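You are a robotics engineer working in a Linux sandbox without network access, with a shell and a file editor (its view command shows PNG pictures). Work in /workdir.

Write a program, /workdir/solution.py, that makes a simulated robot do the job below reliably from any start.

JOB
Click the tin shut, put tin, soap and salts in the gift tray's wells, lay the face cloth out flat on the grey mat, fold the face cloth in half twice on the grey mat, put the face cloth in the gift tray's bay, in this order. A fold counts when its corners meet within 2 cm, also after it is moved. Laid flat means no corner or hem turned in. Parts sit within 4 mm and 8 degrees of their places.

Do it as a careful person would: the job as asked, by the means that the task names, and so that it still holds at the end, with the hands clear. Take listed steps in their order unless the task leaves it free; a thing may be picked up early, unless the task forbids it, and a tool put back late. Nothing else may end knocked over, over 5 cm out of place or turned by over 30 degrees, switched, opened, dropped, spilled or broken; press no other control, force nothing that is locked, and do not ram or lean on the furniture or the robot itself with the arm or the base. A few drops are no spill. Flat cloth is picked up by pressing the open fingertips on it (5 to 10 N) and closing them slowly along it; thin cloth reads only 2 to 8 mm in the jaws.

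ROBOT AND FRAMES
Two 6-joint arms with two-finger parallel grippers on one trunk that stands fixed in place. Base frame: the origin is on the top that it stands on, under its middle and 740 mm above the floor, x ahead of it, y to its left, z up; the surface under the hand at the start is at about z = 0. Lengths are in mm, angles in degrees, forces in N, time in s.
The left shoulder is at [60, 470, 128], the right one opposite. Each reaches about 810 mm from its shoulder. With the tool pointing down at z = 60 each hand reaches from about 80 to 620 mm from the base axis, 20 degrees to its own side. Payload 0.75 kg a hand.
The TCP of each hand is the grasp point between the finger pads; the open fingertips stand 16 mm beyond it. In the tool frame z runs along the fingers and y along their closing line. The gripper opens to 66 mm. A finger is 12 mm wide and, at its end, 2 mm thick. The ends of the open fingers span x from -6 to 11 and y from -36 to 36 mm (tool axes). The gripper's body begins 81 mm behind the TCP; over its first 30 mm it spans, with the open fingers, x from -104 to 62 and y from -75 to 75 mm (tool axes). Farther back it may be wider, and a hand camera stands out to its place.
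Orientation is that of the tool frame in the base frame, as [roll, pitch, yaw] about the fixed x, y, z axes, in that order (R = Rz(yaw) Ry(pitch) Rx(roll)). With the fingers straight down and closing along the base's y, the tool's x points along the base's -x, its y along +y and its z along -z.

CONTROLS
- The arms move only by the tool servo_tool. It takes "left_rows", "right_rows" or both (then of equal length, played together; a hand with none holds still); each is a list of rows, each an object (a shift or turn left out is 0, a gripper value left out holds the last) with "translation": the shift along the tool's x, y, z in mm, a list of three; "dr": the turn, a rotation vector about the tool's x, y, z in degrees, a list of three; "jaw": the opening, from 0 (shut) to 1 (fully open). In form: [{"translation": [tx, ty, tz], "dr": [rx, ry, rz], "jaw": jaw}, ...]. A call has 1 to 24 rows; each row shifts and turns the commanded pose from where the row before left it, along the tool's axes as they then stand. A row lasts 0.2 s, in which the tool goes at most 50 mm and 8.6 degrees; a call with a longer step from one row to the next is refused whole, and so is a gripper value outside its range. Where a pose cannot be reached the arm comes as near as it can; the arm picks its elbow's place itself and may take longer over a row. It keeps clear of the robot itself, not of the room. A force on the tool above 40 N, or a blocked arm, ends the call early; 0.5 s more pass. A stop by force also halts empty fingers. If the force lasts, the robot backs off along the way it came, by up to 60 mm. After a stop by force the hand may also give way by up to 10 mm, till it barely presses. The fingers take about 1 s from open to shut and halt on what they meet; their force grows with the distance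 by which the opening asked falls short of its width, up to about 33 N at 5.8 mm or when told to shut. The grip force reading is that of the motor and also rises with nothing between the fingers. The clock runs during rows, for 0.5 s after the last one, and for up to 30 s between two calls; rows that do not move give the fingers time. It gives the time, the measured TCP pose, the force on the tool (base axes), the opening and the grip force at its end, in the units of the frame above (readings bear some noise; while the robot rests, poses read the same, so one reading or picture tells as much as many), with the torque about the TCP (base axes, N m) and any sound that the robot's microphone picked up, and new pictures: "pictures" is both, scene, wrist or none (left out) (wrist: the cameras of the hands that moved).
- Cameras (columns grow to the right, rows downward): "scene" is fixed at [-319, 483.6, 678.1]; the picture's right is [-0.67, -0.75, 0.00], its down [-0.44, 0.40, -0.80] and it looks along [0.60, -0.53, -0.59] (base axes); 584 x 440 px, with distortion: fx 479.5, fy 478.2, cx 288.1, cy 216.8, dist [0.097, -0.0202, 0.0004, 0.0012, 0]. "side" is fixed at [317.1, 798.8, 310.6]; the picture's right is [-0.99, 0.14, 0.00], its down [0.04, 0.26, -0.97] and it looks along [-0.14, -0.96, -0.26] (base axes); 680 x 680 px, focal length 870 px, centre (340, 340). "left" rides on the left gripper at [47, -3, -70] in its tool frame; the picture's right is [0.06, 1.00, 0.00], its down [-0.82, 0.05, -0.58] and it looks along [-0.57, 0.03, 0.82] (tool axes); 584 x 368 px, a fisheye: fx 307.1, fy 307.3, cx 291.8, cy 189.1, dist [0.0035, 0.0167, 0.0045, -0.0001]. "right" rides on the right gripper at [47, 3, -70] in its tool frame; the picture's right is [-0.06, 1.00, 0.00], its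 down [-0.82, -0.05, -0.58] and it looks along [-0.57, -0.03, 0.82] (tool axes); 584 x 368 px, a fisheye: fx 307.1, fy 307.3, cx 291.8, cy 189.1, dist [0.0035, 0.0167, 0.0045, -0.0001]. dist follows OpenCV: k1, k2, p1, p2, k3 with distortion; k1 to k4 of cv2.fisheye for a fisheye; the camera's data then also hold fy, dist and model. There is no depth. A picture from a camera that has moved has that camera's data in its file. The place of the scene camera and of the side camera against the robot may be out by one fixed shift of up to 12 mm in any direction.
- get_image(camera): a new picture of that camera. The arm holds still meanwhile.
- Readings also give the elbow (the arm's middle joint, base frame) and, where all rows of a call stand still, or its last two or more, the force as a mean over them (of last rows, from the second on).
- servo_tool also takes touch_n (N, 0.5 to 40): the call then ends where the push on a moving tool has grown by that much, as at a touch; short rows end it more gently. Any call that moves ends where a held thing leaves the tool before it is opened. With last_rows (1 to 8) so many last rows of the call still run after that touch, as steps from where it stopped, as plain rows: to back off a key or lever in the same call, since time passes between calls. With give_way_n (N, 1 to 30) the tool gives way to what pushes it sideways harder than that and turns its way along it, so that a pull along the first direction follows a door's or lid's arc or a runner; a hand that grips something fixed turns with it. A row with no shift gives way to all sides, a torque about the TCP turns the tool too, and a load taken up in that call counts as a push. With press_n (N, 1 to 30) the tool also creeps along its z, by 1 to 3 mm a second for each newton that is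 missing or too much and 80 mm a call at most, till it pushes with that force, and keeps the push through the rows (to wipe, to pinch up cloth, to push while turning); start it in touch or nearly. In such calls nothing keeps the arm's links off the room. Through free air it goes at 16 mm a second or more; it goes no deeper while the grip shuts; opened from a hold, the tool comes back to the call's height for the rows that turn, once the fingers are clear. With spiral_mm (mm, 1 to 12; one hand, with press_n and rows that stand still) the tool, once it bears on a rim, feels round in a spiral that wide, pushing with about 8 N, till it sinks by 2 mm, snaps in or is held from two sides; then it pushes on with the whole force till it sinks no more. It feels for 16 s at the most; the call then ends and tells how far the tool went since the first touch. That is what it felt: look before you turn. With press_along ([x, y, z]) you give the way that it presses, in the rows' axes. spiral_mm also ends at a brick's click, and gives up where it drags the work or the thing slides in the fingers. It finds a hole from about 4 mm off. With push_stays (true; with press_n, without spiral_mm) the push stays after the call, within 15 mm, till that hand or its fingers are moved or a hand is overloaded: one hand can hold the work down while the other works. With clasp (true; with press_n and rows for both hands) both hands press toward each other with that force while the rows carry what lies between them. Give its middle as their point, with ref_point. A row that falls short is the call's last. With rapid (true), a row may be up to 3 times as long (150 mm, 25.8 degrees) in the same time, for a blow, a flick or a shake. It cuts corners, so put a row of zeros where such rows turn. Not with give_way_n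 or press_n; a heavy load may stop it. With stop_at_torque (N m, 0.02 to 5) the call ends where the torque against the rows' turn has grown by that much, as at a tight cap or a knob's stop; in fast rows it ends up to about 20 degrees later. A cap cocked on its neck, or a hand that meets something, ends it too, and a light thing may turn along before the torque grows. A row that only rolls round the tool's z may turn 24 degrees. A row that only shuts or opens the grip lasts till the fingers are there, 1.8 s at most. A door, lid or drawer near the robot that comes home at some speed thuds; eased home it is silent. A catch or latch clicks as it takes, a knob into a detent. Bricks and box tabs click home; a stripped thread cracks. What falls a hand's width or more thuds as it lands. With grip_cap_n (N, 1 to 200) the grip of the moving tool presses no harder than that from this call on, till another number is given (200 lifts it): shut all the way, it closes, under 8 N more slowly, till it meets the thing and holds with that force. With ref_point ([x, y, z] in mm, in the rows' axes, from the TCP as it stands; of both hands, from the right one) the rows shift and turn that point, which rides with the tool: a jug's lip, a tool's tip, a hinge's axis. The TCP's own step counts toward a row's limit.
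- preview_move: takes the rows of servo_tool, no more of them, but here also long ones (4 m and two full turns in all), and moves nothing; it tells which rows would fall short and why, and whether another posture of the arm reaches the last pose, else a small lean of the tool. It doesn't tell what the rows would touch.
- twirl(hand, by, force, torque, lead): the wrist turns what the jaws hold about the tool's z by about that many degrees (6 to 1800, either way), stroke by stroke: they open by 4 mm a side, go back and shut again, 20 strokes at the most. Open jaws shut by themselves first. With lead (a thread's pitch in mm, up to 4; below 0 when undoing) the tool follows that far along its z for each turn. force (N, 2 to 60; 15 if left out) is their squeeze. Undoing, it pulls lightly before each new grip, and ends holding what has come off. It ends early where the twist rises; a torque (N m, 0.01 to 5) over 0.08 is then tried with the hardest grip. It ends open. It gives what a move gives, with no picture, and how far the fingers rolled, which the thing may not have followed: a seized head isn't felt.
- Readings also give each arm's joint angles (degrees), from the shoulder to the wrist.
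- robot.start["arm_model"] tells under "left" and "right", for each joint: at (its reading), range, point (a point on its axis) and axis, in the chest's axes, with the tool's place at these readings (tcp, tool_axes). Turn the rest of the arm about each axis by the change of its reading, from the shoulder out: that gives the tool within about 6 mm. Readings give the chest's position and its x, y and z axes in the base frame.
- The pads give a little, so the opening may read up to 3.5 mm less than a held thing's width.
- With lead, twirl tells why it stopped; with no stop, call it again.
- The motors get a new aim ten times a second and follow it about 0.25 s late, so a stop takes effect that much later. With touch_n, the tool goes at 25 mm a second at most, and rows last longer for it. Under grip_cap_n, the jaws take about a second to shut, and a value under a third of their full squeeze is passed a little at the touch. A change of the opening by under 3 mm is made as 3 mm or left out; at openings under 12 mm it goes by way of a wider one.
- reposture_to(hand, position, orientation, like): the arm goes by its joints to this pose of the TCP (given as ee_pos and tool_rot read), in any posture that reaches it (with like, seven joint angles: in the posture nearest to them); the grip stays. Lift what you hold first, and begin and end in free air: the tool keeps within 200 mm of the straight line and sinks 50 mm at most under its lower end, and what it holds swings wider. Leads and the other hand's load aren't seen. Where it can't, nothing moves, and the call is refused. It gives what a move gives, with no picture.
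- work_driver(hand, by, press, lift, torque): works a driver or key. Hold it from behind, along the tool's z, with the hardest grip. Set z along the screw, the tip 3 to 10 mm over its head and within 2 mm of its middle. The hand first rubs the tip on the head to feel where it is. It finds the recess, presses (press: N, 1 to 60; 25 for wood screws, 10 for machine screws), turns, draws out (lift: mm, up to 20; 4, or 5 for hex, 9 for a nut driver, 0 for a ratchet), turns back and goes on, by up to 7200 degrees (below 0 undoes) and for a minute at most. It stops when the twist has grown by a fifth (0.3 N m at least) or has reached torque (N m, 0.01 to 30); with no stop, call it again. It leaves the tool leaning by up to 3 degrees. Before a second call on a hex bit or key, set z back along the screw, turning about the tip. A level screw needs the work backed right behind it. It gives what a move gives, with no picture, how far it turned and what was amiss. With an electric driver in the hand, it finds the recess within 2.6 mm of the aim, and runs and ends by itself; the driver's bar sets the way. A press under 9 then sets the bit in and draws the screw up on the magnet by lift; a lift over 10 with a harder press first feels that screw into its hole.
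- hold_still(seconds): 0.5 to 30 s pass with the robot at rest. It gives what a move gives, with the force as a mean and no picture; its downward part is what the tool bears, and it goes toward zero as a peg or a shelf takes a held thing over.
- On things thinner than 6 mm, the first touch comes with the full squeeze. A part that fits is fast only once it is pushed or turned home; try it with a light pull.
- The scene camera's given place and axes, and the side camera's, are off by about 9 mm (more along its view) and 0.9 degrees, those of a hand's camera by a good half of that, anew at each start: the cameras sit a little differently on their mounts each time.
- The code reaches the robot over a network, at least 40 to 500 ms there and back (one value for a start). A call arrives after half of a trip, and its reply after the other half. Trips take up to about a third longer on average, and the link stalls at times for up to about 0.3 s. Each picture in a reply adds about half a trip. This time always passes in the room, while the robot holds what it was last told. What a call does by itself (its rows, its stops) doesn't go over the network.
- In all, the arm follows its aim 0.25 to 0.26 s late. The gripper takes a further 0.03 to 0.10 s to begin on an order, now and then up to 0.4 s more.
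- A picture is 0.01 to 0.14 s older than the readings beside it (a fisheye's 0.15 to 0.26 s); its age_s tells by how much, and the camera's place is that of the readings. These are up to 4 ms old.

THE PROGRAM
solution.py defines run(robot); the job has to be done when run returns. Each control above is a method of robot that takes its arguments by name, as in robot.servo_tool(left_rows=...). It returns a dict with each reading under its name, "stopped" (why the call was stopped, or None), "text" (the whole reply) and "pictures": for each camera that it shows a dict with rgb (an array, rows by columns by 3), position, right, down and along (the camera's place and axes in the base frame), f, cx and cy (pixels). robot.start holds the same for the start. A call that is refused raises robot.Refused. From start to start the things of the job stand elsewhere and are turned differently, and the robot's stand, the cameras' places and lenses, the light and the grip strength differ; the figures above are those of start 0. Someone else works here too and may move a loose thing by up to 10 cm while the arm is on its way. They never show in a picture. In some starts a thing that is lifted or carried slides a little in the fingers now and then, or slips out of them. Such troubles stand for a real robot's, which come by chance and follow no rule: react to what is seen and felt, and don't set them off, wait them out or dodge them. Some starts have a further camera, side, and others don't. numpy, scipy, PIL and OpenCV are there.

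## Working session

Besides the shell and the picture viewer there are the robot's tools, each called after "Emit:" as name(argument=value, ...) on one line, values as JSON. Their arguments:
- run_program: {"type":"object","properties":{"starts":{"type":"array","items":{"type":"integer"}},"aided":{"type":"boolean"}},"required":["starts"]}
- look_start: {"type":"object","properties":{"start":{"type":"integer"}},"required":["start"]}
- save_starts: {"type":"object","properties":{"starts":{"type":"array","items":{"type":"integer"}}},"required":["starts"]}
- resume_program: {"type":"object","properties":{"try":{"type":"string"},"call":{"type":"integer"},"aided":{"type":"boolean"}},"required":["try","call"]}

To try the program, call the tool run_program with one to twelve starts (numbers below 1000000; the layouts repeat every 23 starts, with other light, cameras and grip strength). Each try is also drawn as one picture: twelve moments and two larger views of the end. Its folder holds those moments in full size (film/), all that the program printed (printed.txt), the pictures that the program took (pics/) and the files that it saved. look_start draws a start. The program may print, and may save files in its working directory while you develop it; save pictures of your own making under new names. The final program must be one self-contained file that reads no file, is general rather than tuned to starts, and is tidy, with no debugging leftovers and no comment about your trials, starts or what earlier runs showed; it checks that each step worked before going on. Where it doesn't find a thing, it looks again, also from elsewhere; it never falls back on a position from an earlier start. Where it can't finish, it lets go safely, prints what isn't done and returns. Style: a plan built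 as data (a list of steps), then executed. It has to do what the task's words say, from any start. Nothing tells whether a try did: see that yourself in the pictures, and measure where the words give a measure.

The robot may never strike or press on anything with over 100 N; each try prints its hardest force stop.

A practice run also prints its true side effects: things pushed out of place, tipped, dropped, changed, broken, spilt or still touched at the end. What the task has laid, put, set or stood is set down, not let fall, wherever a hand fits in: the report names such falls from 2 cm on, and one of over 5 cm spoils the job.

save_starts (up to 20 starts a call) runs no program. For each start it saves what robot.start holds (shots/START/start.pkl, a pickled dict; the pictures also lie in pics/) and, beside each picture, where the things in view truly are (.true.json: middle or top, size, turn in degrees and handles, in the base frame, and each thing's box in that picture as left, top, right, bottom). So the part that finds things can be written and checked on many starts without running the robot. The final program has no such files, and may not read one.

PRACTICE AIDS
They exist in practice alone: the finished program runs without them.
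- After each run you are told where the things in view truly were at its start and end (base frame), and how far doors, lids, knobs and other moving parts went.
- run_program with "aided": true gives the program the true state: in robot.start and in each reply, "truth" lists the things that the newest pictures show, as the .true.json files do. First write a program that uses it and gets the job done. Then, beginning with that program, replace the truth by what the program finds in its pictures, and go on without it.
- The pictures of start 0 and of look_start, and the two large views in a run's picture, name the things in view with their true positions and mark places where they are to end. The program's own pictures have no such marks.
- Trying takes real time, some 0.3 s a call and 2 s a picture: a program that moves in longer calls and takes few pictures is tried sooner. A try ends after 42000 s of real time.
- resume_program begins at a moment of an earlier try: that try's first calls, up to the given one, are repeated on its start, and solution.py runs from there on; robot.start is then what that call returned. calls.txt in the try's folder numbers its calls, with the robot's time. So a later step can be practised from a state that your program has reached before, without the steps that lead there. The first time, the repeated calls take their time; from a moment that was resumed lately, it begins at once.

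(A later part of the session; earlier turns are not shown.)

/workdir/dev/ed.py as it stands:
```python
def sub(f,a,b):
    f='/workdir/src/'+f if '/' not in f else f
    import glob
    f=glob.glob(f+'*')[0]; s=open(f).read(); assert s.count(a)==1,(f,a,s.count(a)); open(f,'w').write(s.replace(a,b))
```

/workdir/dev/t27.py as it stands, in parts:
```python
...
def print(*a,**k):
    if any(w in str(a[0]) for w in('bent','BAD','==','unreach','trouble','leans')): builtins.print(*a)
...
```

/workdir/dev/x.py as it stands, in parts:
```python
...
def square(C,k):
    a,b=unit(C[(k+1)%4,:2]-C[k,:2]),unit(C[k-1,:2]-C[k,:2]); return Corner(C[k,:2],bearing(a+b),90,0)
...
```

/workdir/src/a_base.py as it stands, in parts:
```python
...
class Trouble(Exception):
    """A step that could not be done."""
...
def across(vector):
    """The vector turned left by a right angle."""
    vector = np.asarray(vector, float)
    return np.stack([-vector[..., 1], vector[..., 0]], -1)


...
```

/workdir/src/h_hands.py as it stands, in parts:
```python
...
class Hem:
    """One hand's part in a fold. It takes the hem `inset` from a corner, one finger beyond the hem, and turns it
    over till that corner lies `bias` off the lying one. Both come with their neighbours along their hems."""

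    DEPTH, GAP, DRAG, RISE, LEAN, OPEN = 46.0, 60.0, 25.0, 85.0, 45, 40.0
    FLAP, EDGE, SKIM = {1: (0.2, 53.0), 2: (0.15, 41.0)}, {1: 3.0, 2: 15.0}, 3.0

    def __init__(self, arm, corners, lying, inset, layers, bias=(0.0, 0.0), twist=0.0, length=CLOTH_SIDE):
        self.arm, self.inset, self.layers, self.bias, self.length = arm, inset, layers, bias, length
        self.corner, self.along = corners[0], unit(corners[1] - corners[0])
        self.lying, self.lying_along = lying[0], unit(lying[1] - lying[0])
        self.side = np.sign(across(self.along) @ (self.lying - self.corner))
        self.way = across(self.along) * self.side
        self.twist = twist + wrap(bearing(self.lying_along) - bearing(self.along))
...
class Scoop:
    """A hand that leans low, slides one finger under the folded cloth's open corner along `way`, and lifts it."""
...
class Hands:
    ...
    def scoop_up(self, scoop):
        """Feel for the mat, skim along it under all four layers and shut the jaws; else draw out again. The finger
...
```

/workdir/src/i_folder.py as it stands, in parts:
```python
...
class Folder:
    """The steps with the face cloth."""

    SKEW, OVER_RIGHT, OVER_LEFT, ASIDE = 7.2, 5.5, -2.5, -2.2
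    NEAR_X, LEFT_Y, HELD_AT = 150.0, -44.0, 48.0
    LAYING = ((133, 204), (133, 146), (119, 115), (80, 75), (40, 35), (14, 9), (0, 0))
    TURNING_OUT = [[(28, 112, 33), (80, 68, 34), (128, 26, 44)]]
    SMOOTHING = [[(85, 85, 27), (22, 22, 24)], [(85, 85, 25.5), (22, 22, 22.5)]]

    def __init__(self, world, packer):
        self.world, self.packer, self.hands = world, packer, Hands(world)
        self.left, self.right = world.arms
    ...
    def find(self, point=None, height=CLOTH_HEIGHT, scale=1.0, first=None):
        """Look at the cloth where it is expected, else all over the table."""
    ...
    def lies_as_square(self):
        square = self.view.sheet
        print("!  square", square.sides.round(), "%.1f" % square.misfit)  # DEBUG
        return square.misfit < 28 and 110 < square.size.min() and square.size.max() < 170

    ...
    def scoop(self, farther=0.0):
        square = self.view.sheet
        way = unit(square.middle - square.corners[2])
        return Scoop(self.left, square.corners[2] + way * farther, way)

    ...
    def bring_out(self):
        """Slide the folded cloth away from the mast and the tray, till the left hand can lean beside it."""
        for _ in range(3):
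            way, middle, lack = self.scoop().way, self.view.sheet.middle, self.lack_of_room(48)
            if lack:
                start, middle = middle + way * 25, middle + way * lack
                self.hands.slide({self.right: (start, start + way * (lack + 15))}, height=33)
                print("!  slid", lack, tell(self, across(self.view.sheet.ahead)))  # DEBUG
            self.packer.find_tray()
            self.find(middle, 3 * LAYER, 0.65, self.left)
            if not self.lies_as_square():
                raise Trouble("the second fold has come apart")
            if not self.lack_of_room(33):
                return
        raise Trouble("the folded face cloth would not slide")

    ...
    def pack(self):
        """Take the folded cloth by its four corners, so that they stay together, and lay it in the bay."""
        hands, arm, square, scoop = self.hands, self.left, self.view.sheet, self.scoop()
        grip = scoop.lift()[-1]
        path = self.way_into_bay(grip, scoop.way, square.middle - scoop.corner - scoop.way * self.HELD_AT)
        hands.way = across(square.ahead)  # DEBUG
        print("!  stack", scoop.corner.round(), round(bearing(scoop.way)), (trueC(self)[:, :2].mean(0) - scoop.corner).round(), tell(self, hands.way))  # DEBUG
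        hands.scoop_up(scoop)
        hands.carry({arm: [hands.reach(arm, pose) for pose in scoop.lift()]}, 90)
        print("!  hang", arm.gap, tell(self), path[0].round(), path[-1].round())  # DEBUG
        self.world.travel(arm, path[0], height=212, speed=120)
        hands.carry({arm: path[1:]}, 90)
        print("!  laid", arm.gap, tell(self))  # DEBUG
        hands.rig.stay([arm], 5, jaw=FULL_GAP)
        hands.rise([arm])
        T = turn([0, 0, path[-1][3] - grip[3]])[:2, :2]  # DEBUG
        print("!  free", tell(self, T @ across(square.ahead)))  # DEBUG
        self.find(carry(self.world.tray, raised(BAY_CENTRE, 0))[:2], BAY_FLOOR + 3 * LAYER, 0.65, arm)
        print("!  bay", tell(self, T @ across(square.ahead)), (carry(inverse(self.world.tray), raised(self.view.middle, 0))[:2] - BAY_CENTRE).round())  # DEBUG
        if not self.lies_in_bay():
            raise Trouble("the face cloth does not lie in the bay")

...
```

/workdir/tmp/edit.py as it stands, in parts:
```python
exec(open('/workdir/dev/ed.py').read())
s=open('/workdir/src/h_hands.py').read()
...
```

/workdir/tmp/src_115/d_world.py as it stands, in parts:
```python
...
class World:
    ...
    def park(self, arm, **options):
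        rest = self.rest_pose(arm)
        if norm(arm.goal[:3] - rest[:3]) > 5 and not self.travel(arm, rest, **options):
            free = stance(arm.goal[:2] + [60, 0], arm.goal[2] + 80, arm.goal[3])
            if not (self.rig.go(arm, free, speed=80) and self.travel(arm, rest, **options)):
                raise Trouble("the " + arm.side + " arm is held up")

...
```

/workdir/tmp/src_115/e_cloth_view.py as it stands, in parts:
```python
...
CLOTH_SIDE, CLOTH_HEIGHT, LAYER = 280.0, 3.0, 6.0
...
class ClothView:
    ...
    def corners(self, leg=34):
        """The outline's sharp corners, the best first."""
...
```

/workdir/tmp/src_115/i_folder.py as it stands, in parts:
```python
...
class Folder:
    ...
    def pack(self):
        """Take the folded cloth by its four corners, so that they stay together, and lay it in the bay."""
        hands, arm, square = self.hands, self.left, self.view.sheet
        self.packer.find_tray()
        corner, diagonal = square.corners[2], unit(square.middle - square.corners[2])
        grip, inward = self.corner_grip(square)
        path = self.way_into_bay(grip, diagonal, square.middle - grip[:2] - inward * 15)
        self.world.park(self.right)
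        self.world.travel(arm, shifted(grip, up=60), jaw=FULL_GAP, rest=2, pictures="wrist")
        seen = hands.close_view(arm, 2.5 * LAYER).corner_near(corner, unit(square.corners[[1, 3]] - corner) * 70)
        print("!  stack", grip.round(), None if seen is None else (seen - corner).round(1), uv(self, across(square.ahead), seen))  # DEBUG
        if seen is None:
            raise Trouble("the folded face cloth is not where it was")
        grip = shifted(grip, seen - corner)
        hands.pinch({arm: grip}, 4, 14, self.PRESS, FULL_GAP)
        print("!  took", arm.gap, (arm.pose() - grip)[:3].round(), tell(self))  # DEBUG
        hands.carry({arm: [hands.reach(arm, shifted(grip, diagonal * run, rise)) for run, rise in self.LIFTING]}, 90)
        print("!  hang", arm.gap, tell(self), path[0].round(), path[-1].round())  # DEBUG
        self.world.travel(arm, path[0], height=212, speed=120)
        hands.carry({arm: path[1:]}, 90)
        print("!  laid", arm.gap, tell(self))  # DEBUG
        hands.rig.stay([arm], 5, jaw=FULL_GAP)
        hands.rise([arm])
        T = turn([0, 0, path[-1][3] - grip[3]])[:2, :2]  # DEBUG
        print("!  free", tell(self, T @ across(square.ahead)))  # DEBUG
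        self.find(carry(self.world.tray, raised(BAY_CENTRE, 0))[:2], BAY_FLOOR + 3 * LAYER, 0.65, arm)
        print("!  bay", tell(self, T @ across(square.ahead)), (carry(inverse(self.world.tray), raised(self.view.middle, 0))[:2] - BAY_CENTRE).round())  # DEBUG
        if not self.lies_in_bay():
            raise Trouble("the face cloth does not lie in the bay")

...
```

```bash
cd /workdir && grep -h "under\|took.*LOSS\|stack\|slid " runs/126*/trace.txt | cut -c1-200; T=stroked,stack,bay python3 dev/t48.py 126; sed -n '/def find_tray/,/def put_tray_back/p' src/g_packer.py
```

```text
!  slid 60 <4:14 al[-7  0  7  1] ac[ 2  0  3 -6] z[22 16 11  6] top41>
!  stack [ 187. -127.] -48 [ 11. -10.] <4:14 al[-7  0  7  1] ac[ 2  0  3 -6] z[22 16 11  6] top41>
!  under 1.2 [6. 8.] [[22.0, 15.0, 12.0, 10.0], [-2.0, 1.0, 8.0, -3.0]]
!  took 8.8 [38. 42. 36. 36.] LOSS [-1. -2.  3.  1.]
!  slid 70 <4:18 al[-7 10  1 -4] ac[ 3  5 -1 -7] z[24 18 10  6] top41>
!  stack [ 203. -121.] -53 [ 7. -7.] <4:18 al[-8 10  1 -4] ac[ 2  5 -1 -7] z[24 18 10  6] top41>
!  under 1.3 [3. 5.] [[16.0, 6.0, 8.0, 7.0], [-2.0, 12.0, 2.0, -6.0]]
!  took 8.8 [36. 42. 37. 27.] LOSS [-0.  0. -0.  7.]
!  slid 60 <4:14 al[-9  5  5 -1] ac[ 3  0  2 -4] z[25 19 10  7] top42>
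!  stack [ 201. -130.] -50 [-9. -5.] <4:14 al[-9  5  5 -1] ac[ 3  0  2 -4] z[25 19 10  7] top42>
!  under 0.5 [5. 5.] [[7.0, -6.0, -4.0, -4.0], [-14.0, -7.0, -6.0, -14.0]]
!  took 8.1 [44. 53. 47. 26.] LOSS [-0. -0.  1. 17.]
!  slid 70 <4:15 al[-7  8  0 -2] ac[ 4  3  0 -7] z[22 18  9  5] top43>
!  slid 70 <4:16 al[-7  8  0 -2] ac[ 3  4  1 -8] z[23 19 10  5] top44>
!  slid 40 <4:16 al[-7  8  0 -2] ac[ 3  4  1 -8] z[23 19 10  5] top44>
!  slid 30 <4:15 al[-7  8  0 -2] ac[ 4  3  0 -7] z[23 19 10  5] top44>
!  slid 40 <4:15 al[-7  8  0 -2] ac[ 3  4  1 -8] z[23 19  9  5] top44>
!  slid 40 <4:15 al[-7  8  0 -2] ac[ 3  4  1 -8] z[23 19 10  5] top44>
!  slid 30 <4:15 al[-7  8  0 -2] ac[ 4  3  0 -7] z[23 19 10  5] top44>
!  slid 30 <4:15 al[-7  8  0 -2] ac[ 4  3  0 -7] z[23 19 10  5] top44>
!  slid 20 <4:15 al[-7  8  0 -2] ac[ 4  3  0 -7] z[23 19 10  5] top44>
!  slid 30 <4:16 al[-7  8  0 -2] ac[ 4  4  0 -8] z[23 19 10  5] top44>
!  slid 70 <4:19 al[-9  0  8  2] ac[-1 -2  7 -4] z[24 15 10  7] top37>
!  stack [ 194. -120.] -49 [  7. -10.] <4:19 al[-9  0  8  2] ac[-1 -2  7 -4] z[24 15 10  7] top37>
!  under 4.1 [3. 2.] [[18.0, 11.0, 11.0, 9.0], [-8.0, -3.0, 10.0, -2.0]]
!  took 9.4 [30. 35. 28. 23.] LOSS [ 0. -1.  1.  6.]
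!  slid 70 <4:16 al[-6  5  4 -3] ac[ 8 -3  2 -6] z[21 16 10  4] top43>
!  stack [ 188. -126.] -47 [ 9. -7.] <4:16 al[-6  5  4 -3] ac[ 8 -3  2 -6] z[21 16 10  4] top43>
!  under -1.4 [6. 7.] [[22.0, 6.0, 10.0, 9.0], [3.0, 3.0, 5.0, -4.0]]
!  took 8.6 [37. 50. 41. 33.] LOSS [ 0. -0.  0.  6.]
!  slid 70 <4:16 al[-10   6   5  -1] ac[ 4  2  1 -7] z[22 16 10  6] top42>
!  stack [ 180. -116.] -45 [ 10. -12.] <4:16 al[-10   6   5  -1] ac[ 4  2  1 -7] z[22 16 10  6] top42>
!  under 1.3 [5. 6.] [[26.0, 13.0, 13.0, 12.0], [-6.0, 4.0, 3.0, -7.0]]
!  took 9.0 [35. 43. 39. 30.] LOSS [-1.  0.  0.  7.]
!  slid 60 <4:15 al[-9  6  3 -1] ac[ 5  4 -1 -8] z[22 19 10  6] top43>
!  slid 20 <4:15 al[-9  6  4 -1] ac[ 4  4  0 -8] z[22 19 10  6] top43>
!  stack [ 196. -117.] -50 [ 0. -7.] <4:15 al[-9  6  4 -1] ac[ 5  4 -1 -8] z[22 19 10  6] top43>
!  under 0.7 [5. 4.] [[15.0, 4.0, 2.0, 0.0], [-7.0, 3.0, -2.0, -11.0]]
!  took 8.2 [38. 46. 43. 24.] LOSS [ 0. -1.  0. 17.]
!  slid 80 <4:16 al[-8  2  6  1] ac[ 0 -3  6 -3] z[23 16 11  6] top39>
!  stack [ 197. -118.] -47 [  4. -12.] <4:16 al[-8  1  7  0] ac[ 0 -3  6 -3] z[23 16 11  6] top39>
!  under 0.9 [7. 8.] [[18.0, 9.0, 11.0, 9.0], [-11.0, -6.0, 4.0, -7.0]]
!  took 8.6 [39. 46. 37. 30.] LOSS [-0. -1.  2.  6.]
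!  slid 60 <4:18 al[-10   4   6   0] ac[-1 -2  7 -4] z[24 16 10  5] top39>
!  stack [ 199. -125.] -50 [  5. -11.] <4:18 al[-10   4   6   0] ac[ 0 -2  7 -4] z[24 16 10  5] top39>
!  under 1.7 [5. 6.] [[19.0, 7.0, 11.0, 9.0], [-11.0, -2.0, 6.0, -7.0]]
!  took 8.3 [32. 39. 25. 24.] LOSS [-2. -1.  4.  4.]
!  slid 70 <4:15 al[-9  5  5 -1] ac[ 5 -1  2 -7] z[23 15 10  5] top42>
!  slid 10 <4:15 al[-9  5  5  0] ac[ 5 -1  2 -6] z[23 15 10  5] top42>
!  slid 10 <4:15 al[-9  5  5 -1] ac[ 5 -1  2 -6] z[23 15 10  5] top42>
!  slid 10 <4:14 al[-9  4  5 -1] ac[ 5 -1  2 -6] z[23 15  9  5] top42>
!  slid 10 <4:14 al[-9  4  5 -1] ac[ 5 -1  2 -6] z[23 15  9  5] top42>
!  slid 70 <4:16 al[-7  5  5 -2] ac[ 7 -2  3 -8] z[25 15  9  5] top41>
!  stack [ 187. -125.] -46 [ 5. -9.] <4:16 al[-7  5  5 -2] ac[ 7 -2  3 -8] z[25 15  9  5] top41>
!  under 1.9 [6. 5.] [[20.0, 5.0, 9.0, 6.0], [-3.0, -1.0, 3.0, -10.0]]
!  took 8.8 [32. 42. 29. 23.] LOSS [-3. -1.  4.  9.]
start variant         | fold1 R(s,x) L(s,x) | max c0-c1 | c2-c3 | mov-lie  z0 || bay max ...
760                 | 10   7   6 -11 || 13:  -5   2 |  7   9 | -7   4 z22 || 13:  -6   2 |  6  10 | -6   2 z23 || 14:  -7   2 |  6   9 | -8   2 z22 || 19: -13   0 |  6   9 |-10   4 z27
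761                 |  6   3   5  -8 || 19: -19  -2 |  5   6 |  1   8 z24 || 18: -17  -6 |  4   6 |  2   8 z24 || 18: -18  -3 |  5   6 |  2   8 z24 || 19: -17  -7 |  5   1 | -1   7 z30
762                 | 10  10   6  -7 || 15: -13   5 |  7   5 | -5   3 z25 || 14: -14   3 |  6   6 | -4   2 z25 || 14: -14   3 |  6   6 | -4   2 z25 || 19: -16   1 | 10  -7 | -6  -3 z30
763                 |  5   5   1  -9 || 15: -15   1 |  2   7 |  2   7 z22 || 15: -15   0 |  2   8 |  2   8 z22 could not bring the face cloth into the left hand's reach: the folded face cloth would not slide could not bring the face cloth into the left hand's reach: the folded face cloth would not slide could not bring the face cloth into the left hand's reach: the second fold has come apart could not bring the face cloth into the left hand's reach: the second fold has come apart could not bring the face cloth into the left hand's reach: the second fold has come apart
764                 | 12   5   7 -13 || 19:  -9   5 |  7  11 |-11  -1 z26 || 18:  -8   0 |  6  12 | -9  -4 z25 || 19:  -9   1 |  6  11 |-10  -3 z24 || 20: -11   1 |  8   8 |-10  -4 z29
765                 | 12  13   5  -9 || 16: -11  12 |  7   8 | -1   4 z21 || 16: -12  11 |  6   8 | -1   4 z21 || 16: -11  11 |  7   8 | -1   4 z21 || 17: -14   9 |  8   3 | -4   5 z29
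766                 | 10   9   5  -9 || 15: -15   3 |  6   8 | -4   6 z22 || 15: -15   3 |  6   8 | -4   6 z22 || 16: -16   2 |  6   8 | -4   6 z22 || 16: -15   0 |  7   2 | -5   4 z28
767                 |  7   3   4  -9 || 16: -16   1 |  4   7 | -2   9 z22 || 15: -15   0 |  4   7 | -2   8 z22 || 15: -15   1 |  5   7 | -3   9 z22 || 17: -16  -5 | 10  -2 | -2   8 z30
768                 | 11   6   5 -10 || 16:  -9   4 |  7   8 | -7  -2 z23 || 17: -11   3 |  6   9 | -8  -3 z22 || 16:  -9   3 |  7   9 | -7  -3 z23 || 19: -12   2 |  3   4 |-10  -2 z27
769                 |  8   7   7 -12 || 18: -15   4 |  7  11 | -7  -2 z23 || 18: -14   2 |  6  11 | -6  -4 z24 || 18: -14   2 |  6  11 | -6  -2 z24 || 18: -14  -2 |  6  13 | -4  -4 z30
770                 | 10  10   5  -9 || 15: -14   6 |  5   8 | -4   4 z23 || 15: -14   6 |  5   8 | -4   4 z23 could not bring the face cloth into the left hand's reach: the second fold has come apart could not bring the face cloth into the left hand's reach: the second fold has come apart could not bring the face cloth into the left hand's reach: the second fold has come apart could not bring the face cloth into the left hand's reach: the second fold has come apart could not bring the face cloth into the left hand's reach: the second fold has come apart
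776                 | 14  12   7 -13 || 16: -11   9 |  7  11 | -3   5 z25 || 15: -11   8 |  7  11 | -3   4 z24 || 16: -12   9 |  7  11 | -2   5 z25 || 17: -13  10 |  5   9 | -7  -0 z31 could not bring the face cloth into the left hand's reach: the second fold has come apart
    def find_tray(self):
        for distance, twist, tilt in self.VIEWS:
            if self.world.look(self.arm, self.world.tray[:2, 3], distance + 40, twist, tilt):
                self.picture(search=True)
                if self.tray_seen:
                    return
        raise Trouble("the gift tray could not be found")

    def wall_grip(self, shift):
        """A pose astride the bay's wall, as nearly in line with the tray's middle and the shift as may be."""
        tray, half = self.world.tray, np.array(TRAY_SIZE) / 2 - 3
        spots = [((side * half[0], y), 90) for side in (-1, 1) for y in range(-115, 11, 25)]
        spots += [((x, -half[1]), 0) for x in range(-75, 76, 25)]
        spots = [(carry(tray, raised(local, 0))[:2], bearing(tray[:, 0]) + yaw) for local, yaw in spots]
        for point, yaw in sorted(spots, key=lambda spot: abs((spot[0] - tray[:2, 3]) @ across(shift))):
            pose = stance(point, BAY_FLOOR + 7, self.arm.facing(point, yaw, 180))
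            if all(self.world.can_stand(self.arm, shifted(pose, share * shift), 30) for share in (0, 1)):
                return pose
        raise Trouble("the gift tray's wall is out of reach")

    def keep_tray_home(self):
        """Note where the tray stood before the hand, or a part that hung low in it, may have shifted it."""
        if self.tray_home is None:
            self.tray_home = self.world.tray[:2, 3]

    def put_tray_back(self):
```

```bash
cd /workdir && python3 - <<'E'
exec(open('/workdir/dev/ed.py').read())
sub('i_','self.find(middle, 3 * LAYER, 0.65, self.left)\n            if not self.lies_as_square():\n                raise Trouble("the second fold has come apart")\n            if not self.lack','self.find(middle, 3 * LAYER, 0.65)\n            if not self.lies_as_square():\n                raise Trouble("the second fold has come apart")\n            if not self.lack')
sub('i_','        hands.scoop_up(scoop)\n','        self.world.park(self.right)\n        hands.scoop_up(scoop)\n')
sub('i_','return Scoop(self.left, square.corners[2] + way * farther, way)','return Scoop(self.left, square.corners[2] + way * farther - across(way) * 3, way)')
sub('i_','7.2, 5.5, -2.5, -2.2','7.5, 5.5, -2.5, -3.4')
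sub('h_','2: (0.15, 41.0)','2: (0.15, 36.0)')
E
grep -n "def across" -A4 src/a_base.py; dev/pbuild.sh; cat dev/e28.py dev/passive.py | head -80; python3 -c "
for s in range(777,800): print(s, s%23, end='; ')"
```

```text
87:def across(vector):
88-    """The vector turned left by a right angle."""
89-    vector = np.asarray(vector, float)
90-    return np.stack([-vector[..., 1], vector[..., 0]], -1)
91-

_plan=plan
def plan(W):
    steps=_plan(W); F=steps[6].action.__self__; n=variant(); print('! V',n,*VARY(n)); out=[]
    for k,name in ((6,'lay_flat'),(7,'fold_once'),(8,'fold_twice'),(9,'neaten'),(10,'bring_out'),(11,'pack')):
        def wrapped(k=k,f=getattr(F,name)):
            snap(F,str(k)); print('! step',f.__name__[:3],'%.0f'%W.rig.reply['time_s']) if k==6 else 0; f()
        setattr(F,name,wrapped); steps[k]=steps[k]._replace(action=wrapped)
    return steps
VARY=lambda n:()
ECHO=0

def corners_now(rig,cam=None):
    return getattr(rig.robot,'_cloth',None)
777 18; 778 19; 779 20; 780 21; 781 22; 782 0; 783 1; 784 2; 785 3; 786 4; 787 5; 788 6; 789 7; 790 8; 791 9; 792 10; 793 11; 794 12; 795 13; 796 14; 797 15; 798 16; 799 17; 
```

Emit:
run_program(starts=[777,778,779,780,781,782,783,784,785,786,787,788], aided=true)

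```text
start 777: the program ran to its end; ended at 504 s after 197 calls; force stops 0; side effects: none; picture: runs/127_start777/film.png
truly, at the start (base frame, mm): scrub tin middle [299.0, 141.0, 23.0], turned 91.0 degrees; soap bar middle [391.0, 241.0, 20.0], turned 83.0 degrees; bath salt tube middle [295.0, 241.0, 37.0], turned 91.0 degrees; tin lid middle [396.0, 145.0, 12.0], turned 91.0 degrees; face cloth middle [273.0, -495.0, 21.0], its own corners [[248.0, -567.0, 7.0], [328.0, -507.0, 3.0], [301.0, -355.0, 3.0], [182.0, -551.0, 6.0]], 34% lying open; grey mat top [185.0, -160.0, 0.0], turned 90.0 degrees; gift tray's bay top [351.0, 192.0, 6.0], turned 91.0 degrees; gift tray middle [310.0, 191.0, 12.0], turned 91.0 degrees
truly, at the end (base frame, mm): scrub tin middle [206.0, 121.0, 29.0], turned 87.0 degrees; soap bar middle [203.0, 195.0, 28.0], turned 92.0 degrees; bath salt tube middle [202.0, 265.0, 37.0], turned 92.0 degrees; tin lid middle [206.0, 121.0, 44.0], turned 91.0 degrees; face cloth middle [353.0, 179.0, 18.0], its own corners [[288.0, 232.0, 31.0], [281.0, 247.0, 20.0], [281.0, 249.0, 14.0], [289.0, 232.0, 9.0]], 26% lying open; grey mat top [185.0, -160.0, 0.0], turned 90.0 degrees; gift tray's bay top [351.0, 192.0, 6.0], turned 91.0 degrees; gift tray middle [310.0, 191.0, 12.0], turned 91.0 degrees; cotton bud pot middle [675.0, -430.0, 48.0], turned -75.0 degrees
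wall 692 s |

start 778: the program ran to its end; ended at 554 s after 194 calls; force stops 0; side effects: none; picture: runs/127_start778/film.png
truly, at the start (base frame, mm): scrub tin middle [145.0, 180.0, 23.0], turned 111.0 degrees; soap bar middle [197.0, 306.0, 20.0], turned 103.0 degrees; bath salt tube middle [107.0, 272.0, 37.0], turned 111.0 degrees; tin lid middle [235.0, 217.0, 12.0], turned 111.0 degrees; face cloth middle [306.0, -510.0, 22.0], its own corners [[281.0, -579.0, 7.0], [360.0, -519.0, 3.0], [319.0, -368.0, 3.0], [214.0, -569.0, 4.0]], 33% lying open; grey mat top [135.0, -160.0, 0.0], turned 90.0 degrees; gift tray's bay top [176.0, 246.0, 6.0], turned 111.0 degrees; gift tray middle [138.0, 231.0, 12.0], turned 111.0 degrees; cotton bud pot middle [625.0, -430.0, 48.0], turned -75.0 degrees
truly, at the end (base frame, mm): scrub tin middle [63.0, 129.0, 29.0], turned 107.0 degrees; soap bar middle [36.0, 198.0, 28.0], turned 112.0 degrees; bath salt tube middle [11.0, 264.0, 37.0], turned 111.0 degrees; tin lid middle [63.0, 129.0, 44.0], turned 111.0 degrees; face cloth middle [177.0, 234.0, 18.0], its own corners [[96.0, 265.0, 32.0], [90.0, 280.0, 21.0], [89.0, 278.0, 15.0], [95.0, 269.0, 9.0]], 27% lying open; grey mat top [135.0, -160.0, 0.0], turned 90.0 degrees; gift tray's bay top [176.0, 246.0, 6.0], turned 111.0 degrees; gift tray middle [138.0, 231.0, 12.0], turned 111.0 degrees; cotton bud pot middle [625.0, -430.0, 48.0], turned -75.0 degrees
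wall 749 s |

start 779: the program ran to its end; ended at 754 s after 276 calls; force stops 0; side effects: none; picture: runs/127_start779/film.png
truly, at the start (base frame, mm): scrub tin middle [237.0, 86.0, 23.0], turned 91.0 degrees; soap bar middle [329.0, 185.0, 20.0], turned 83.0 degrees; bath salt tube middle [233.0, 186.0, 37.0], turned 91.0 degrees; tin lid middle [334.0, 89.0, 12.0], turned 91.0 degrees; face cloth middle [276.0, -354.0, 21.0], its own corners [[263.0, -429.0, 5.0], [332.0, -355.0, 3.0], [277.0, -213.0, 3.0], [189.0, -424.0, 4.0]], 34% lying open; grey mat top [185.0, -60.0, 0.0], turned 90.0 degrees; gift tray's bay top [289.0, 137.0, 6.0], turned 91.0 degrees; gift tray middle [248.0, 136.0, 12.0], turned 91.0 degrees
truly, at the end (base frame, mm): scrub tin middle [141.0, 60.0, 29.0], turned 88.0 degrees; soap bar middle [140.0, 137.0, 28.0], turned 91.0 degrees; bath salt tube middle [138.0, 206.0, 37.0], turned 91.0 degrees; tin lid middle [141.0, 60.0, 44.0], turned 92.0 degrees; face cloth middle [285.0, 123.0, 18.0], its own corners [[226.0, 185.0, 29.0], [223.0, 198.0, 21.0], [222.0, 195.0, 15.0], [218.0, 186.0, 10.0]], 26% lying open; grey mat top [185.0, -60.0, 0.0], turned 90.0 degrees; gift tray's bay top [287.0, 131.0, 6.0], turned 91.0 degrees; gift tray middle [246.0, 131.0, 12.0], turned 91.0 degrees; jar candle middle [665.0, -450.0, 45.0], turned -100.0 degrees
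wall 932 s |

start 780: the program ran to its end; ended at 601 s after 211 calls; force stops 0; side effects: none; picture: runs/127_start780/film.png
truly, at the start (base frame, mm): scrub tin middle [278.0, 207.0, 23.0], turned -171.0 degrees; soap bar middle [167.0, 285.0, 20.0], turned -179.0 degrees; bath salt tube middle [180.0, 190.0, 37.0], turned -171.0 degrees; tin lid middle [262.0, 302.0, 12.0], turned -171.0 degrees; face cloth middle [271.0, -425.0, 22.0], its own corners [[253.0, -497.0, 7.0], [325.0, -427.0, 3.0], [278.0, -285.0, 3.0], [185.0, -492.0, 5.0]], 33% lying open; grey mat top [135.0, -160.0, 0.0], turned 90.0 degrees; gift tray's bay top [221.0, 252.0, 6.0], turned -171.0 degrees; gift tray middle [227.0, 211.0, 12.0], turned -171.0 degrees
truly, at the end (base frame, mm): scrub tin middle [309.0, 117.0, 29.0], turned 180.0 degrees; soap bar middle [236.0, 106.0, 28.0], turned -172.0 degrees; bath salt tube middle [168.0, 95.0, 37.0], turned -174.0 degrees; tin lid middle [309.0, 117.0, 44.0], turned -171.0 degrees; face cloth middle [217.0, 244.0, 18.0], its own corners [[154.0, 298.0, 32.0], [141.0, 308.0, 21.0], [141.0, 308.0, 15.0], [145.0, 296.0, 9.0]], 27% lying open; grey mat top [135.0, -160.0, 0.0], turned 90.0 degrees; gift tray's bay top [221.0, 252.0, 6.0], turned -171.0 degrees; gift tray middle [227.0, 211.0, 12.0], turned -171.0 degrees; cotton bud pot middle [625.0, -430.0, 48.0], turned -75.0 degrees; jar candle middle [615.0, -550.0, 45.0], turned -100.0 degrees
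wall 797 s |

start 781: the program ran to its end; ended at 549 s after 206 calls; force stops 0; side effects: none; picture: runs/127_start781/film.png
truly, at the start (base frame, mm): scrub tin middle [305.0, 185.0, 23.0], turned -144.0 degrees; soap bar middle [170.0, 205.0, 20.0], turned -152.0 degrees; bath salt tube middle [225.0, 125.0, 37.0], turned -144.0 degrees; tin lid middle [246.0, 263.0, 12.0], turned -144.0 degrees; face cloth middle [366.0, -539.0, 22.0], its own corners [[317.0, -595.0, 5.0], [410.0, -564.0, 3.0], [430.0, -412.0, 3.0], [266.0, -567.0, 4.0]], 32% lying open; grey mat top [185.0, -210.0, 0.0], turned 90.0 degrees; gift tray's bay top [233.0, 199.0, 6.0], turned -144.0 degrees; gift tray middle [257.0, 166.0, 12.0], turned -144.0 degrees; cotton bud pot middle [675.0, -480.0, 48.0], turned -75.0 degrees
truly, at the end (base frame, mm): scrub tin middle [373.0, 120.0, 29.0], turned -148.0 degrees; soap bar middle [313.0, 75.0, 28.0], turned -144.0 degrees; bath salt tube middle [257.0, 36.0, 37.0], turned -141.0 degrees; tin lid middle [373.0, 120.0, 44.0], turned -144.0 degrees; face cloth middle [236.0, 190.0, 18.0], its own corners [[163.0, 211.0, 30.0], [141.0, 215.0, 22.0], [136.0, 212.0, 16.0], [146.0, 201.0, 9.0]], 28% lying open; grey mat top [185.0, -210.0, 0.0], turned 90.0 degrees; gift tray's bay top [233.0, 199.0, 6.0], turned -144.0 degrees; gift tray middle [257.0, 166.0, 12.0], turned -144.0 degrees; cotton bud pot middle [675.0, -480.0, 48.0], turned -75.0 degrees
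wall 745 s |

start 782: the program ran to its end; ended at 564 s after 210 calls; force stops 0; side effects: none; picture: runs/127_start782/film.png
truly, at the start (base frame, mm): scrub tin middle [314.0, 137.0, 23.0], turned 147.0 degrees; soap bar middle [282.0, 269.0, 20.0], turned 139.0 degrees; bath salt tube middle [228.0, 189.0, 37.0], turned 147.0 degrees; tin lid middle [364.0, 220.0, 12.0], turned 147.0 degrees; face cloth middle [283.0, -546.0, 22.0], its own corners [[252.0, -615.0, 6.0], [335.0, -558.0, 3.0], [316.0, -409.0, 3.0], [188.0, -594.0, 5.0]], 33% lying open; grey mat top [185.0, -160.0, 0.0], turned 90.0 degrees; gift tray's bay top [300.0, 209.0, 6.0], turned 147.0 degrees; gift tray middle [278.0, 174.0, 12.0], turned 147.0 degrees; cotton bud pot middle [675.0, -430.0, 48.0], turned -75.0 degrees
truly, at the end (base frame, mm): scrub tin middle [277.0, 49.0, 29.0], turned 145.0 degrees; soap bar middle [216.0, 89.0, 28.0], turned 148.0 degrees; bath salt tube middle [156.0, 126.0, 37.0], turned 147.0 degrees; tin lid middle [277.0, 49.0, 44.0], turned 147.0 degrees; face cloth middle [287.0, 208.0, 18.0], its own corners [[266.0, 299.0, 25.0], [275.0, 309.0, 12.0], [262.0, 289.0, 13.0], [260.0, 285.0, 9.0]], 27% lying open; grey mat top [185.0, -160.0, 0.0], turned 90.0 degrees; gift tray's bay top [300.0, 209.0, 6.0], turned 147.0 degrees; gift tray middle [278.0, 174.0, 12.0], turned 147.0 degrees
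wall 743 s |

start 783: the program ran to its end; ended at 562 s after 214 calls; force stops 0; side effects: none; picture: runs/127_start783/film.png
truly, at the start (base frame, mm): scrub tin middle [242.0, 87.0, 23.0], turned 88.0 degrees; soap bar middle [340.0, 181.0, 20.0], turned 80.0 degrees; bath salt tube middle [244.0, 187.0, 37.0], turned 88.0 degrees; tin lid middle [339.0, 85.0, 12.0], turned 88.0 degrees; face cloth middle [306.0, -437.0, 22.0], its own corners [[272.0, -508.0, 3.0], [355.0, -454.0, 3.0], [352.0, -302.0, 3.0], [209.0, -481.0, 4.0]], 33% lying open; grey mat top [185.0, -110.0, 0.0], turned 90.0 degrees; gift tray's bay top [297.0, 135.0, 6.0], turned 88.0 degrees; gift tray middle [256.0, 136.0, 12.0], turned 88.0 degrees; cotton bud pot middle [675.0, -380.0, 48.0], turned -75.0 degrees
truly, at the end (base frame, mm): scrub tin middle [147.0, 73.0, 29.0], turned 82.0 degrees; soap bar middle [150.0, 146.0, 28.0], turned 89.0 degrees; bath salt tube middle [153.0, 216.0, 37.0], turned 88.0 degrees; tin lid middle [147.0, 73.0, 44.0], turned 88.0 degrees; face cloth middle [289.0, 127.0, 18.0], its own corners [[227.0, 187.0, 29.0], [229.0, 203.0, 23.0], [227.0, 202.0, 16.0], [226.0, 196.0, 10.0]], 26% lying open; grey mat top [185.0, -110.0, 0.0], turned 90.0 degrees; gift tray's bay top [297.0, 135.0, 6.0], turned 88.0 degrees; gift tray middle [256.0, 136.0, 12.0], turned 88.0 degrees; cotton bud pot middle [675.0, -380.0, 48.0], turned -75.0 degrees; jar candle middle [665.0, -500.0, 45.0], turned -100.0 degrees
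wall 722 s |

start 784: the program ran to its end; ended at 617 s after 206 calls; force stops 0; side effects: none; picture: runs/127_start784/film.png
truly, at the start (base frame, mm): scrub tin middle [237.0, 244.0, 23.0], turned 31.0 degrees; soap bar middle [369.0, 215.0, 20.0], turned 23.0 degrees; bath salt tube middle [322.0, 298.0, 37.0], turned 31.0 degrees; tin lid middle [289.0, 162.0, 12.0], turned 31.0 degrees; face cloth middle [350.0, -419.0, 20.0], its own corners [[304.0, -480.0, 3.0], [398.0, -448.0, 3.0], [419.0, -292.0, 3.0], [246.0, -448.0, 4.0]], 35% lying open; grey mat top [185.0, -110.0, 0.0], turned 90.0 degrees; gift tray's bay top [307.0, 225.0, 6.0], turned 31.0 degrees; gift tray middle [286.0, 260.0, 12.0], turned 31.0 degrees
truly, at the end (base frame, mm): scrub tin middle [174.0, 316.0, 29.0], turned 26.0 degrees; soap bar middle [238.0, 356.0, 28.0], turned 31.0 degrees; bath salt tube middle [296.0, 390.0, 37.0], turned 30.0 degrees; tin lid middle [174.0, 316.0, 44.0], turned 31.0 degrees; face cloth middle [310.0, 208.0, 19.0], its own corners [[220.0, 227.0, 27.0], [216.0, 241.0, 20.0], [221.0, 230.0, 13.0], [225.0, 217.0, 9.0]], 27% lying open; grey mat top [185.0, -110.0, 0.0], turned 90.0 degrees; gift tray's bay top [307.0, 225.0, 6.0], turned 31.0 degrees; gift tray middle [286.0, 260.0, 12.0], turned 31.0 degrees; cotton bud pot middle [675.0, -380.0, 48.0], turned -75.0 degrees; jar candle middle [665.0, -500.0, 45.0], turned -100.0 degrees
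wall 820 s |

start 785: the program ran to its end; ended at 451 s after 181 calls; force stops 0; side effects: none; picture: runs/127_start785/film.png
truly, at the start (base frame, mm): scrub tin middle [267.0, 243.0, 23.0], turned -96.0 degrees; soap bar middle [163.0, 155.0, 20.0], turned -104.0 degrees; bath salt tube middle [259.0, 143.0, 37.0], turned -96.0 degrees; tin lid middle [170.0, 251.0, 12.0], turned -96.0 degrees; face cloth middle [283.0, -552.0, 21.0], its own corners [[271.0, -627.0, 5.0], [336.0, -551.0, 3.0], [285.0, -411.0, 3.0], [194.0, -623.0, 4.0]], 34% lying open; grey mat top [185.0, -210.0, 0.0], turned 90.0 degrees; gift tray's bay top [209.0, 198.0, 6.0], turned -96.0 degrees; gift tray middle [250.0, 194.0, 12.0], turned -96.0 degrees
truly, at the end (base frame, mm): scrub tin middle [363.0, 250.0, 29.0], turned -97.0 degrees; soap bar middle [355.0, 176.0, 28.0], turned -96.0 degrees; bath salt tube middle [348.0, 108.0, 37.0], turned -96.0 degrees; tin lid middle [363.0, 250.0, 44.0], turned -96.0 degrees; face cloth middle [206.0, 181.0, 20.0], its own corners [[152.0, 250.0, 29.0], [151.0, 263.0, 18.0], [162.0, 264.0, 13.0], [163.0, 247.0, 9.0]], 27% lying open; grey mat top [185.0, -210.0, 0.0], turned 90.0 degrees; gift tray's bay top [209.0, 198.0, 6.0], turned -96.0 degrees; gift tray middle [250.0, 194.0, 12.0], turned -96.0 degrees
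wall 598 s |

start 786: the program ran to its end; ended at 468 s after 183 calls; force stops 0; side effects: none; picture: runs/127_start786/film.png
truly, at the start (base frame, mm): scrub tin middle [204.0, 263.0, 23.0], turned -86.0 degrees; soap bar middle [118.0, 158.0, 20.0], turned -94.0 degrees; bath salt tube middle [213.0, 163.0, 37.0], turned -86.0 degrees; tin lid middle [108.0, 254.0, 12.0], turned -86.0 degrees; face cloth middle [310.0, -505.0, 20.0], its own corners [[286.0, -575.0, 4.0], [364.0, -515.0, 3.0], [335.0, -363.0, 3.0], [205.0, -560.0, 4.0]], 35% lying open; grey mat top [185.0, -210.0, 0.0], turned 90.0 degrees; gift tray's bay top [155.0, 209.0, 6.0], turned -86.0 degrees; gift tray middle [196.0, 212.0, 12.0], turned -86.0 degrees; cotton bud pot middle [675.0, -480.0, 48.0], turned -75.0 degrees
truly, at the end (base frame, mm): scrub tin middle [298.0, 288.0, 29.0], turned -89.0 degrees; soap bar middle [301.0, 214.0, 28.0], turned -86.0 degrees; bath salt tube middle [307.0, 144.0, 37.0], turned -88.0 degrees; tin lid middle [298.0, 288.0, 44.0], turned -84.0 degrees; face cloth middle [154.0, 200.0, 18.0], its own corners [[88.0, 254.0, 32.0], [89.0, 271.0, 23.0], [89.0, 268.0, 16.0], [80.0, 258.0, 11.0]], 26% lying open; grey mat top [185.0, -210.0, 0.0], turned 90.0 degrees; gift tray's bay top [155.0, 209.0, 6.0], turned -86.0 degrees; gift tray middle [196.0, 212.0, 12.0], turned -86.0 degrees; cotton bud pot middle [675.0, -480.0, 48.0], turned -75.0 degrees
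wall 619 s |

start 787: the program ran to its end; ended at 816 s after 270 calls; force stops 0; side effects: none; picture: runs/127_start787/film.png
truly, at the start (base frame, mm): scrub tin middle [288.0, 172.0, 23.0], turned 105.0 degrees; soap bar middle [354.0, 290.0, 20.0], turned 97.0 degrees; bath salt tube middle [261.0, 268.0, 37.0], turned 105.0 degrees; tin lid middle [381.0, 198.0, 12.0], turned 105.0 degrees; face cloth middle [271.0, -333.0, 21.0], its own corners [[260.0, -407.0, 5.0], [327.0, -338.0, 3.0], [285.0, -192.0, 3.0], [179.0, -399.0, 5.0]], 35% lying open; grey mat top [185.0, -60.0, 0.0], turned 90.0 degrees; gift tray's bay top [327.0, 233.0, 6.0], turned 105.0 degrees; gift tray middle [287.0, 223.0, 12.0], turned 105.0 degrees; cotton bud pot middle [675.0, -330.0, 48.0], turned -75.0 degrees
truly, at the end (base frame, mm): scrub tin middle [203.0, 131.0, 29.0], turned 103.0 degrees; soap bar middle [183.0, 204.0, 28.0], turned 105.0 degrees; bath salt tube middle [165.0, 270.0, 37.0], turned 104.0 degrees; tin lid middle [203.0, 131.0, 44.0], turned 105.0 degrees; face cloth middle [329.0, 224.0, 18.0], its own corners [[258.0, 273.0, 32.0], [252.0, 281.0, 20.0], [261.0, 286.0, 15.0], [248.0, 271.0, 11.0]], 26% lying open; grey mat top [185.0, -60.0, 0.0], turned 90.0 degrees; gift tray's bay top [327.0, 233.0, 6.0], turned 105.0 degrees; gift tray middle [287.0, 223.0, 12.0], turned 105.0 degrees; jar candle middle [665.0, -450.0, 45.0], turned -100.0 degrees; cotton bud pot middle [675.0, -330.0, 48.0], turned -75.0 degrees
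wall 951 s |

start 788: the program ran to its end; ended at 705 s after 259 calls; force stops 0; side effects: none; picture: runs/127_start788/film.png
truly, at the start (base frame, mm): scrub tin middle [285.0, 184.0, 23.0], turned -172.0 degrees; soap bar middle [176.0, 264.0, 20.0], turned 180.0 degrees; bath salt tube middle [186.0, 169.0, 37.0], turned -172.0 degrees; tin lid middle [270.0, 280.0, 12.0], turned -172.0 degrees; face cloth middle [277.0, -406.0, 22.0], its own corners [[249.0, -476.0, 6.0], [329.0, -418.0, 3.0], [301.0, -267.0, 3.0], [179.0, -457.0, 4.0]], 33% lying open; grey mat top [185.0, -110.0, 0.0], turned 90.0 degrees; gift tray's bay top [229.0, 230.0, 6.0], turned -172.0 degrees; gift tray middle [234.0, 189.0, 12.0], turned -172.0 degrees
truly, at the end (base frame, mm): scrub tin middle [314.0, 92.0, 29.0], turned -175.0 degrees; soap bar middle [240.0, 83.0, 28.0], turned -172.0 degrees; bath salt tube middle [172.0, 75.0, 37.0], turned -174.0 degrees; tin lid middle [314.0, 92.0, 44.0], turned -173.0 degrees; face cloth middle [215.0, 224.0, 18.0], its own corners [[141.0, 269.0, 29.0], [135.0, 282.0, 21.0], [142.0, 284.0, 16.0], [140.0, 277.0, 9.0]], 27% lying open; grey mat top [185.0, -110.0, 0.0], turned 90.0 degrees; gift tray's bay top [229.0, 230.0, 6.0], turned -172.0 degrees; gift tray middle [234.0, 189.0, 12.0], turned -172.0 degrees; cotton bud pot middle [675.0, -380.0, 48.0], turned -75.0 degrees; jar candle middle [665.0, -500.0, 45.0], turned -100.0 degrees
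wall 890 s |
```

```bash
cd /workdir; T=stroked,stack,bay python3 dev/t48.py 127; grep -h "under\|took.*LOSS" runs/127*/trace.txt | cut -c1-200; grep -c "slid " runs/127*/trace.txt
```

```text
start variant         | fold1 R(s,x) L(s,x) | max c0-c1 | c2-c3 | mov-lie  z0 || bay max ...
777                 | 12  10   5  -9 || 13: -12   6 |  6   8 | -2   2 z24 || 11: -11   3 |  6   8 | -2   2 z25 || 12: -12   4 |  6   8 | -2   0 z24 || 19: -15   6 | 17  -7 | -1  -0 z31
778                 | 10  11   4 -10 || 14: -14   3 |  5   8 |  0   4 z25 || 14: -14   1 |  4   9 |  1   3 z25 || 13: -13   2 |  5   9 |  1   2 z26 || 16: -16  -1 | 11  -2 | -2   0 z32
779                 | 10   7   7 -10 || 13: -11   7 |  7   9 | -1   5 z25 || 12: -12   4 |  8   9 |  0   4 z24 || 12: -12   4 |  8   8 |  0   4 z24 || 12: -12   2 |  8   5 |  0   4 z29
780                 | 13  16   6  -8 || 18:  -8  17 |  7   5 | -2   7 z26 || 16:  -8  14 |  7   6 | -2   6 z25 || 16:  -8  13 |  8   6 | -2   6 z25 || 16: -12  11 | 12  -2 |  0   4 z32
781                 | 12  14   7  -9 || 31: -15  20 |  8   8 | -2  16 z27 || 26: -14  16 |  7   7 | -0  14 z25 || 28: -15  18 |  7   7 | -1  16 z25 || 27: -17  15 | 15  -1 | -1  13 z30
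782                 |  4   4   2  -5 || 22: -13   1 |  2   2 | 14   0 z20 || 23: -12  -2 |  2   3 | 16  -0 z20 || 23: -12  -2 |  2   3 | 16   0 z20 || 28: -13  -3 |  4   0 | 20   0 z25
783                 | 11   9   6  -9 || 13: -13   3 |  7   7 | -1   5 z22 || 13: -14   1 |  6   8 | -2   4 z22 || 12: -12   3 |  5   7 | -2   5 z23 || 16: -16  -2 |  6   1 | -4   2 z29
784                 |  5   5   3  -6 || 19: -14  -2 |  3   4 | 10  -2 z21 || 19: -12  -7 |  3   4 | 12  -2 z21 || 19: -14  -4 |  4   4 | 10  -2 z21 || 26: -14  -4 | 13   4 | 12   2 z27
785                 |  9   8   5 -10 || 13:  -9   6 |  7  10 | -3  -4 z26 || 12:  -8   4 |  7   9 | -2  -4 z26 || 12:  -9   4 |  6  10 | -2  -4 z24 || 20: -12   3 | 16  -3 |  0 -11 z29
786                 |  9   8   5 -12 || 15: -15   2 |  6  12 |  0   4 z23 || 15: -16   1 |  4  12 |  0   4 z23 || 15: -15   2 |  7  10 |  1   4 z24 || 17: -17  -2 |  9  10 | -1   4 z32
787                 | 15   6  12 -16 || 19:  -8   4 | 12  14 | -4  -2 z27 || 19:  -7   4 | 11  15 | -3  -4 z26 || 19:  -8   5 | 12  15 | -2  -3 z26 || 20:  -9   4 | 11  16 | -1   0 z32
788                 | 11   8   4  -8 || 13: -12   6 |  6   7 | -2  -2 z24 || 11: -11   3 |  5   8 | -1  -2 z25 || 12: -11   4 |  5   8 | -1  -2 z24 || 15: -14   4 |  7   3 | -4  -4 z29
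!  under 2.1 [4. 4.] [[11.0, -1.0, 4.0, 3.0], [-4.0, 1.0, 4.0, -6.0]]
!  took 8.8 [34. 41. 34. 13.] LOSS [ 0.  1. -1. 18.]
!  under 1.9 [5. 6.] [[13.0, 2.0, 8.0, 5.0], [-7.0, -0.0, -1.0, -11.0]]
!  took 8.6 [40. 48. 38. 23.] LOSS [ 0. -0.  0. 14.]
!  under -0.2 [4. 5.] [[7.0, -4.0, -1.0, -1.0], [-2.0, 3.0, 3.0, -8.0]]
!  took 8.8 [43. 50. 36. 32.] LOSS [-2. -3.  5.  6.]
!  under 2.3 [5. 5.] [[18.0, 2.0, 4.0, 6.0], [8.0, 5.0, 8.0, -1.0]]
!  took 8.6 [35. 46. 39. 22.] LOSS [-1. -0.  1. 13.]
!  under 1.2 [4. 4.] [[32.0, 9.0, 9.0, 9.0], [16.0, 14.0, 10.0, 0.0]]
!  took 8.7 [25. 43. 40. 19.] LOSS [-1.  0.  1. 17.]
!  under 1.9 [7. 7.] [[9.0, 1.0, 17.0, 16.0], [-10.0, -0.0, -14.0, -18.0]]
!  took 8.2 [49. 28. 23.  0.] LOSS [-12.  13.  -2.  18.]
!  under 1.2 [5. 4.] [[18.0, 8.0, 9.0, 8.0], [1.0, 8.0, 6.0, -3.0]]
!  took 9.3 [35. 43. 36. 23.] LOSS [-0. -1.  1. 12.]
!  under 1.2 [4. 4.] [[9.0, 1.0, 14.0, 14.0], [-3.0, 9.0, 0.0, -5.0]]
!  took 7.8 [41. 45. 28. 12.] LOSS [-0.  0.  0. 13.]
!  under 0.7 [7. 8.] [[6.0, -4.0, 3.0, 1.0], [-6.0, -3.0, 5.0, -6.0]]
!  took 7.8 [37. 43. 30. 11.] LOSS [-1. -1.  2. 19.]
!  under 0.9 [5. 6.] [[15.0, 3.0, 8.0, 5.0], [-2.0, 7.0, 5.0, -7.0]]
!  took 8.4 [34. 42. 30. 24.] LOSS [-2. -1.  2.  7.]
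!  under 4.2 [5. 7.] [[13.0, 4.0, 10.0, 8.0], [2.0, 4.0, 17.0, -3.0]]
!  took 9.1 [33. 39. 24. 22.] LOSS [-1. -2.  3.  4.]
!  under -0.7 [4. 4.] [[13.0, 2.0, 9.0, 7.0], [1.0, 5.0, 10.0, 1.0]]
!  took 8.8 [46. 53. 42. 33.] LOSS [-0. -1.  1.  7.]
runs/127_start777/trace.txt:1
runs/127_start778/trace.txt:1
runs/127_start779/trace.txt:1
runs/127_start780/trace.txt:1
runs/127_start781/trace.txt:1
runs/127_start782/trace.txt:1
runs/127_start783/trace.txt:1
runs/127_start784/trace.txt:1
runs/127_start785/trace.txt:1
runs/127_start786/trace.txt:1
runs/127_start787/trace.txt:1
runs/127_start788/trace.txt:1
```

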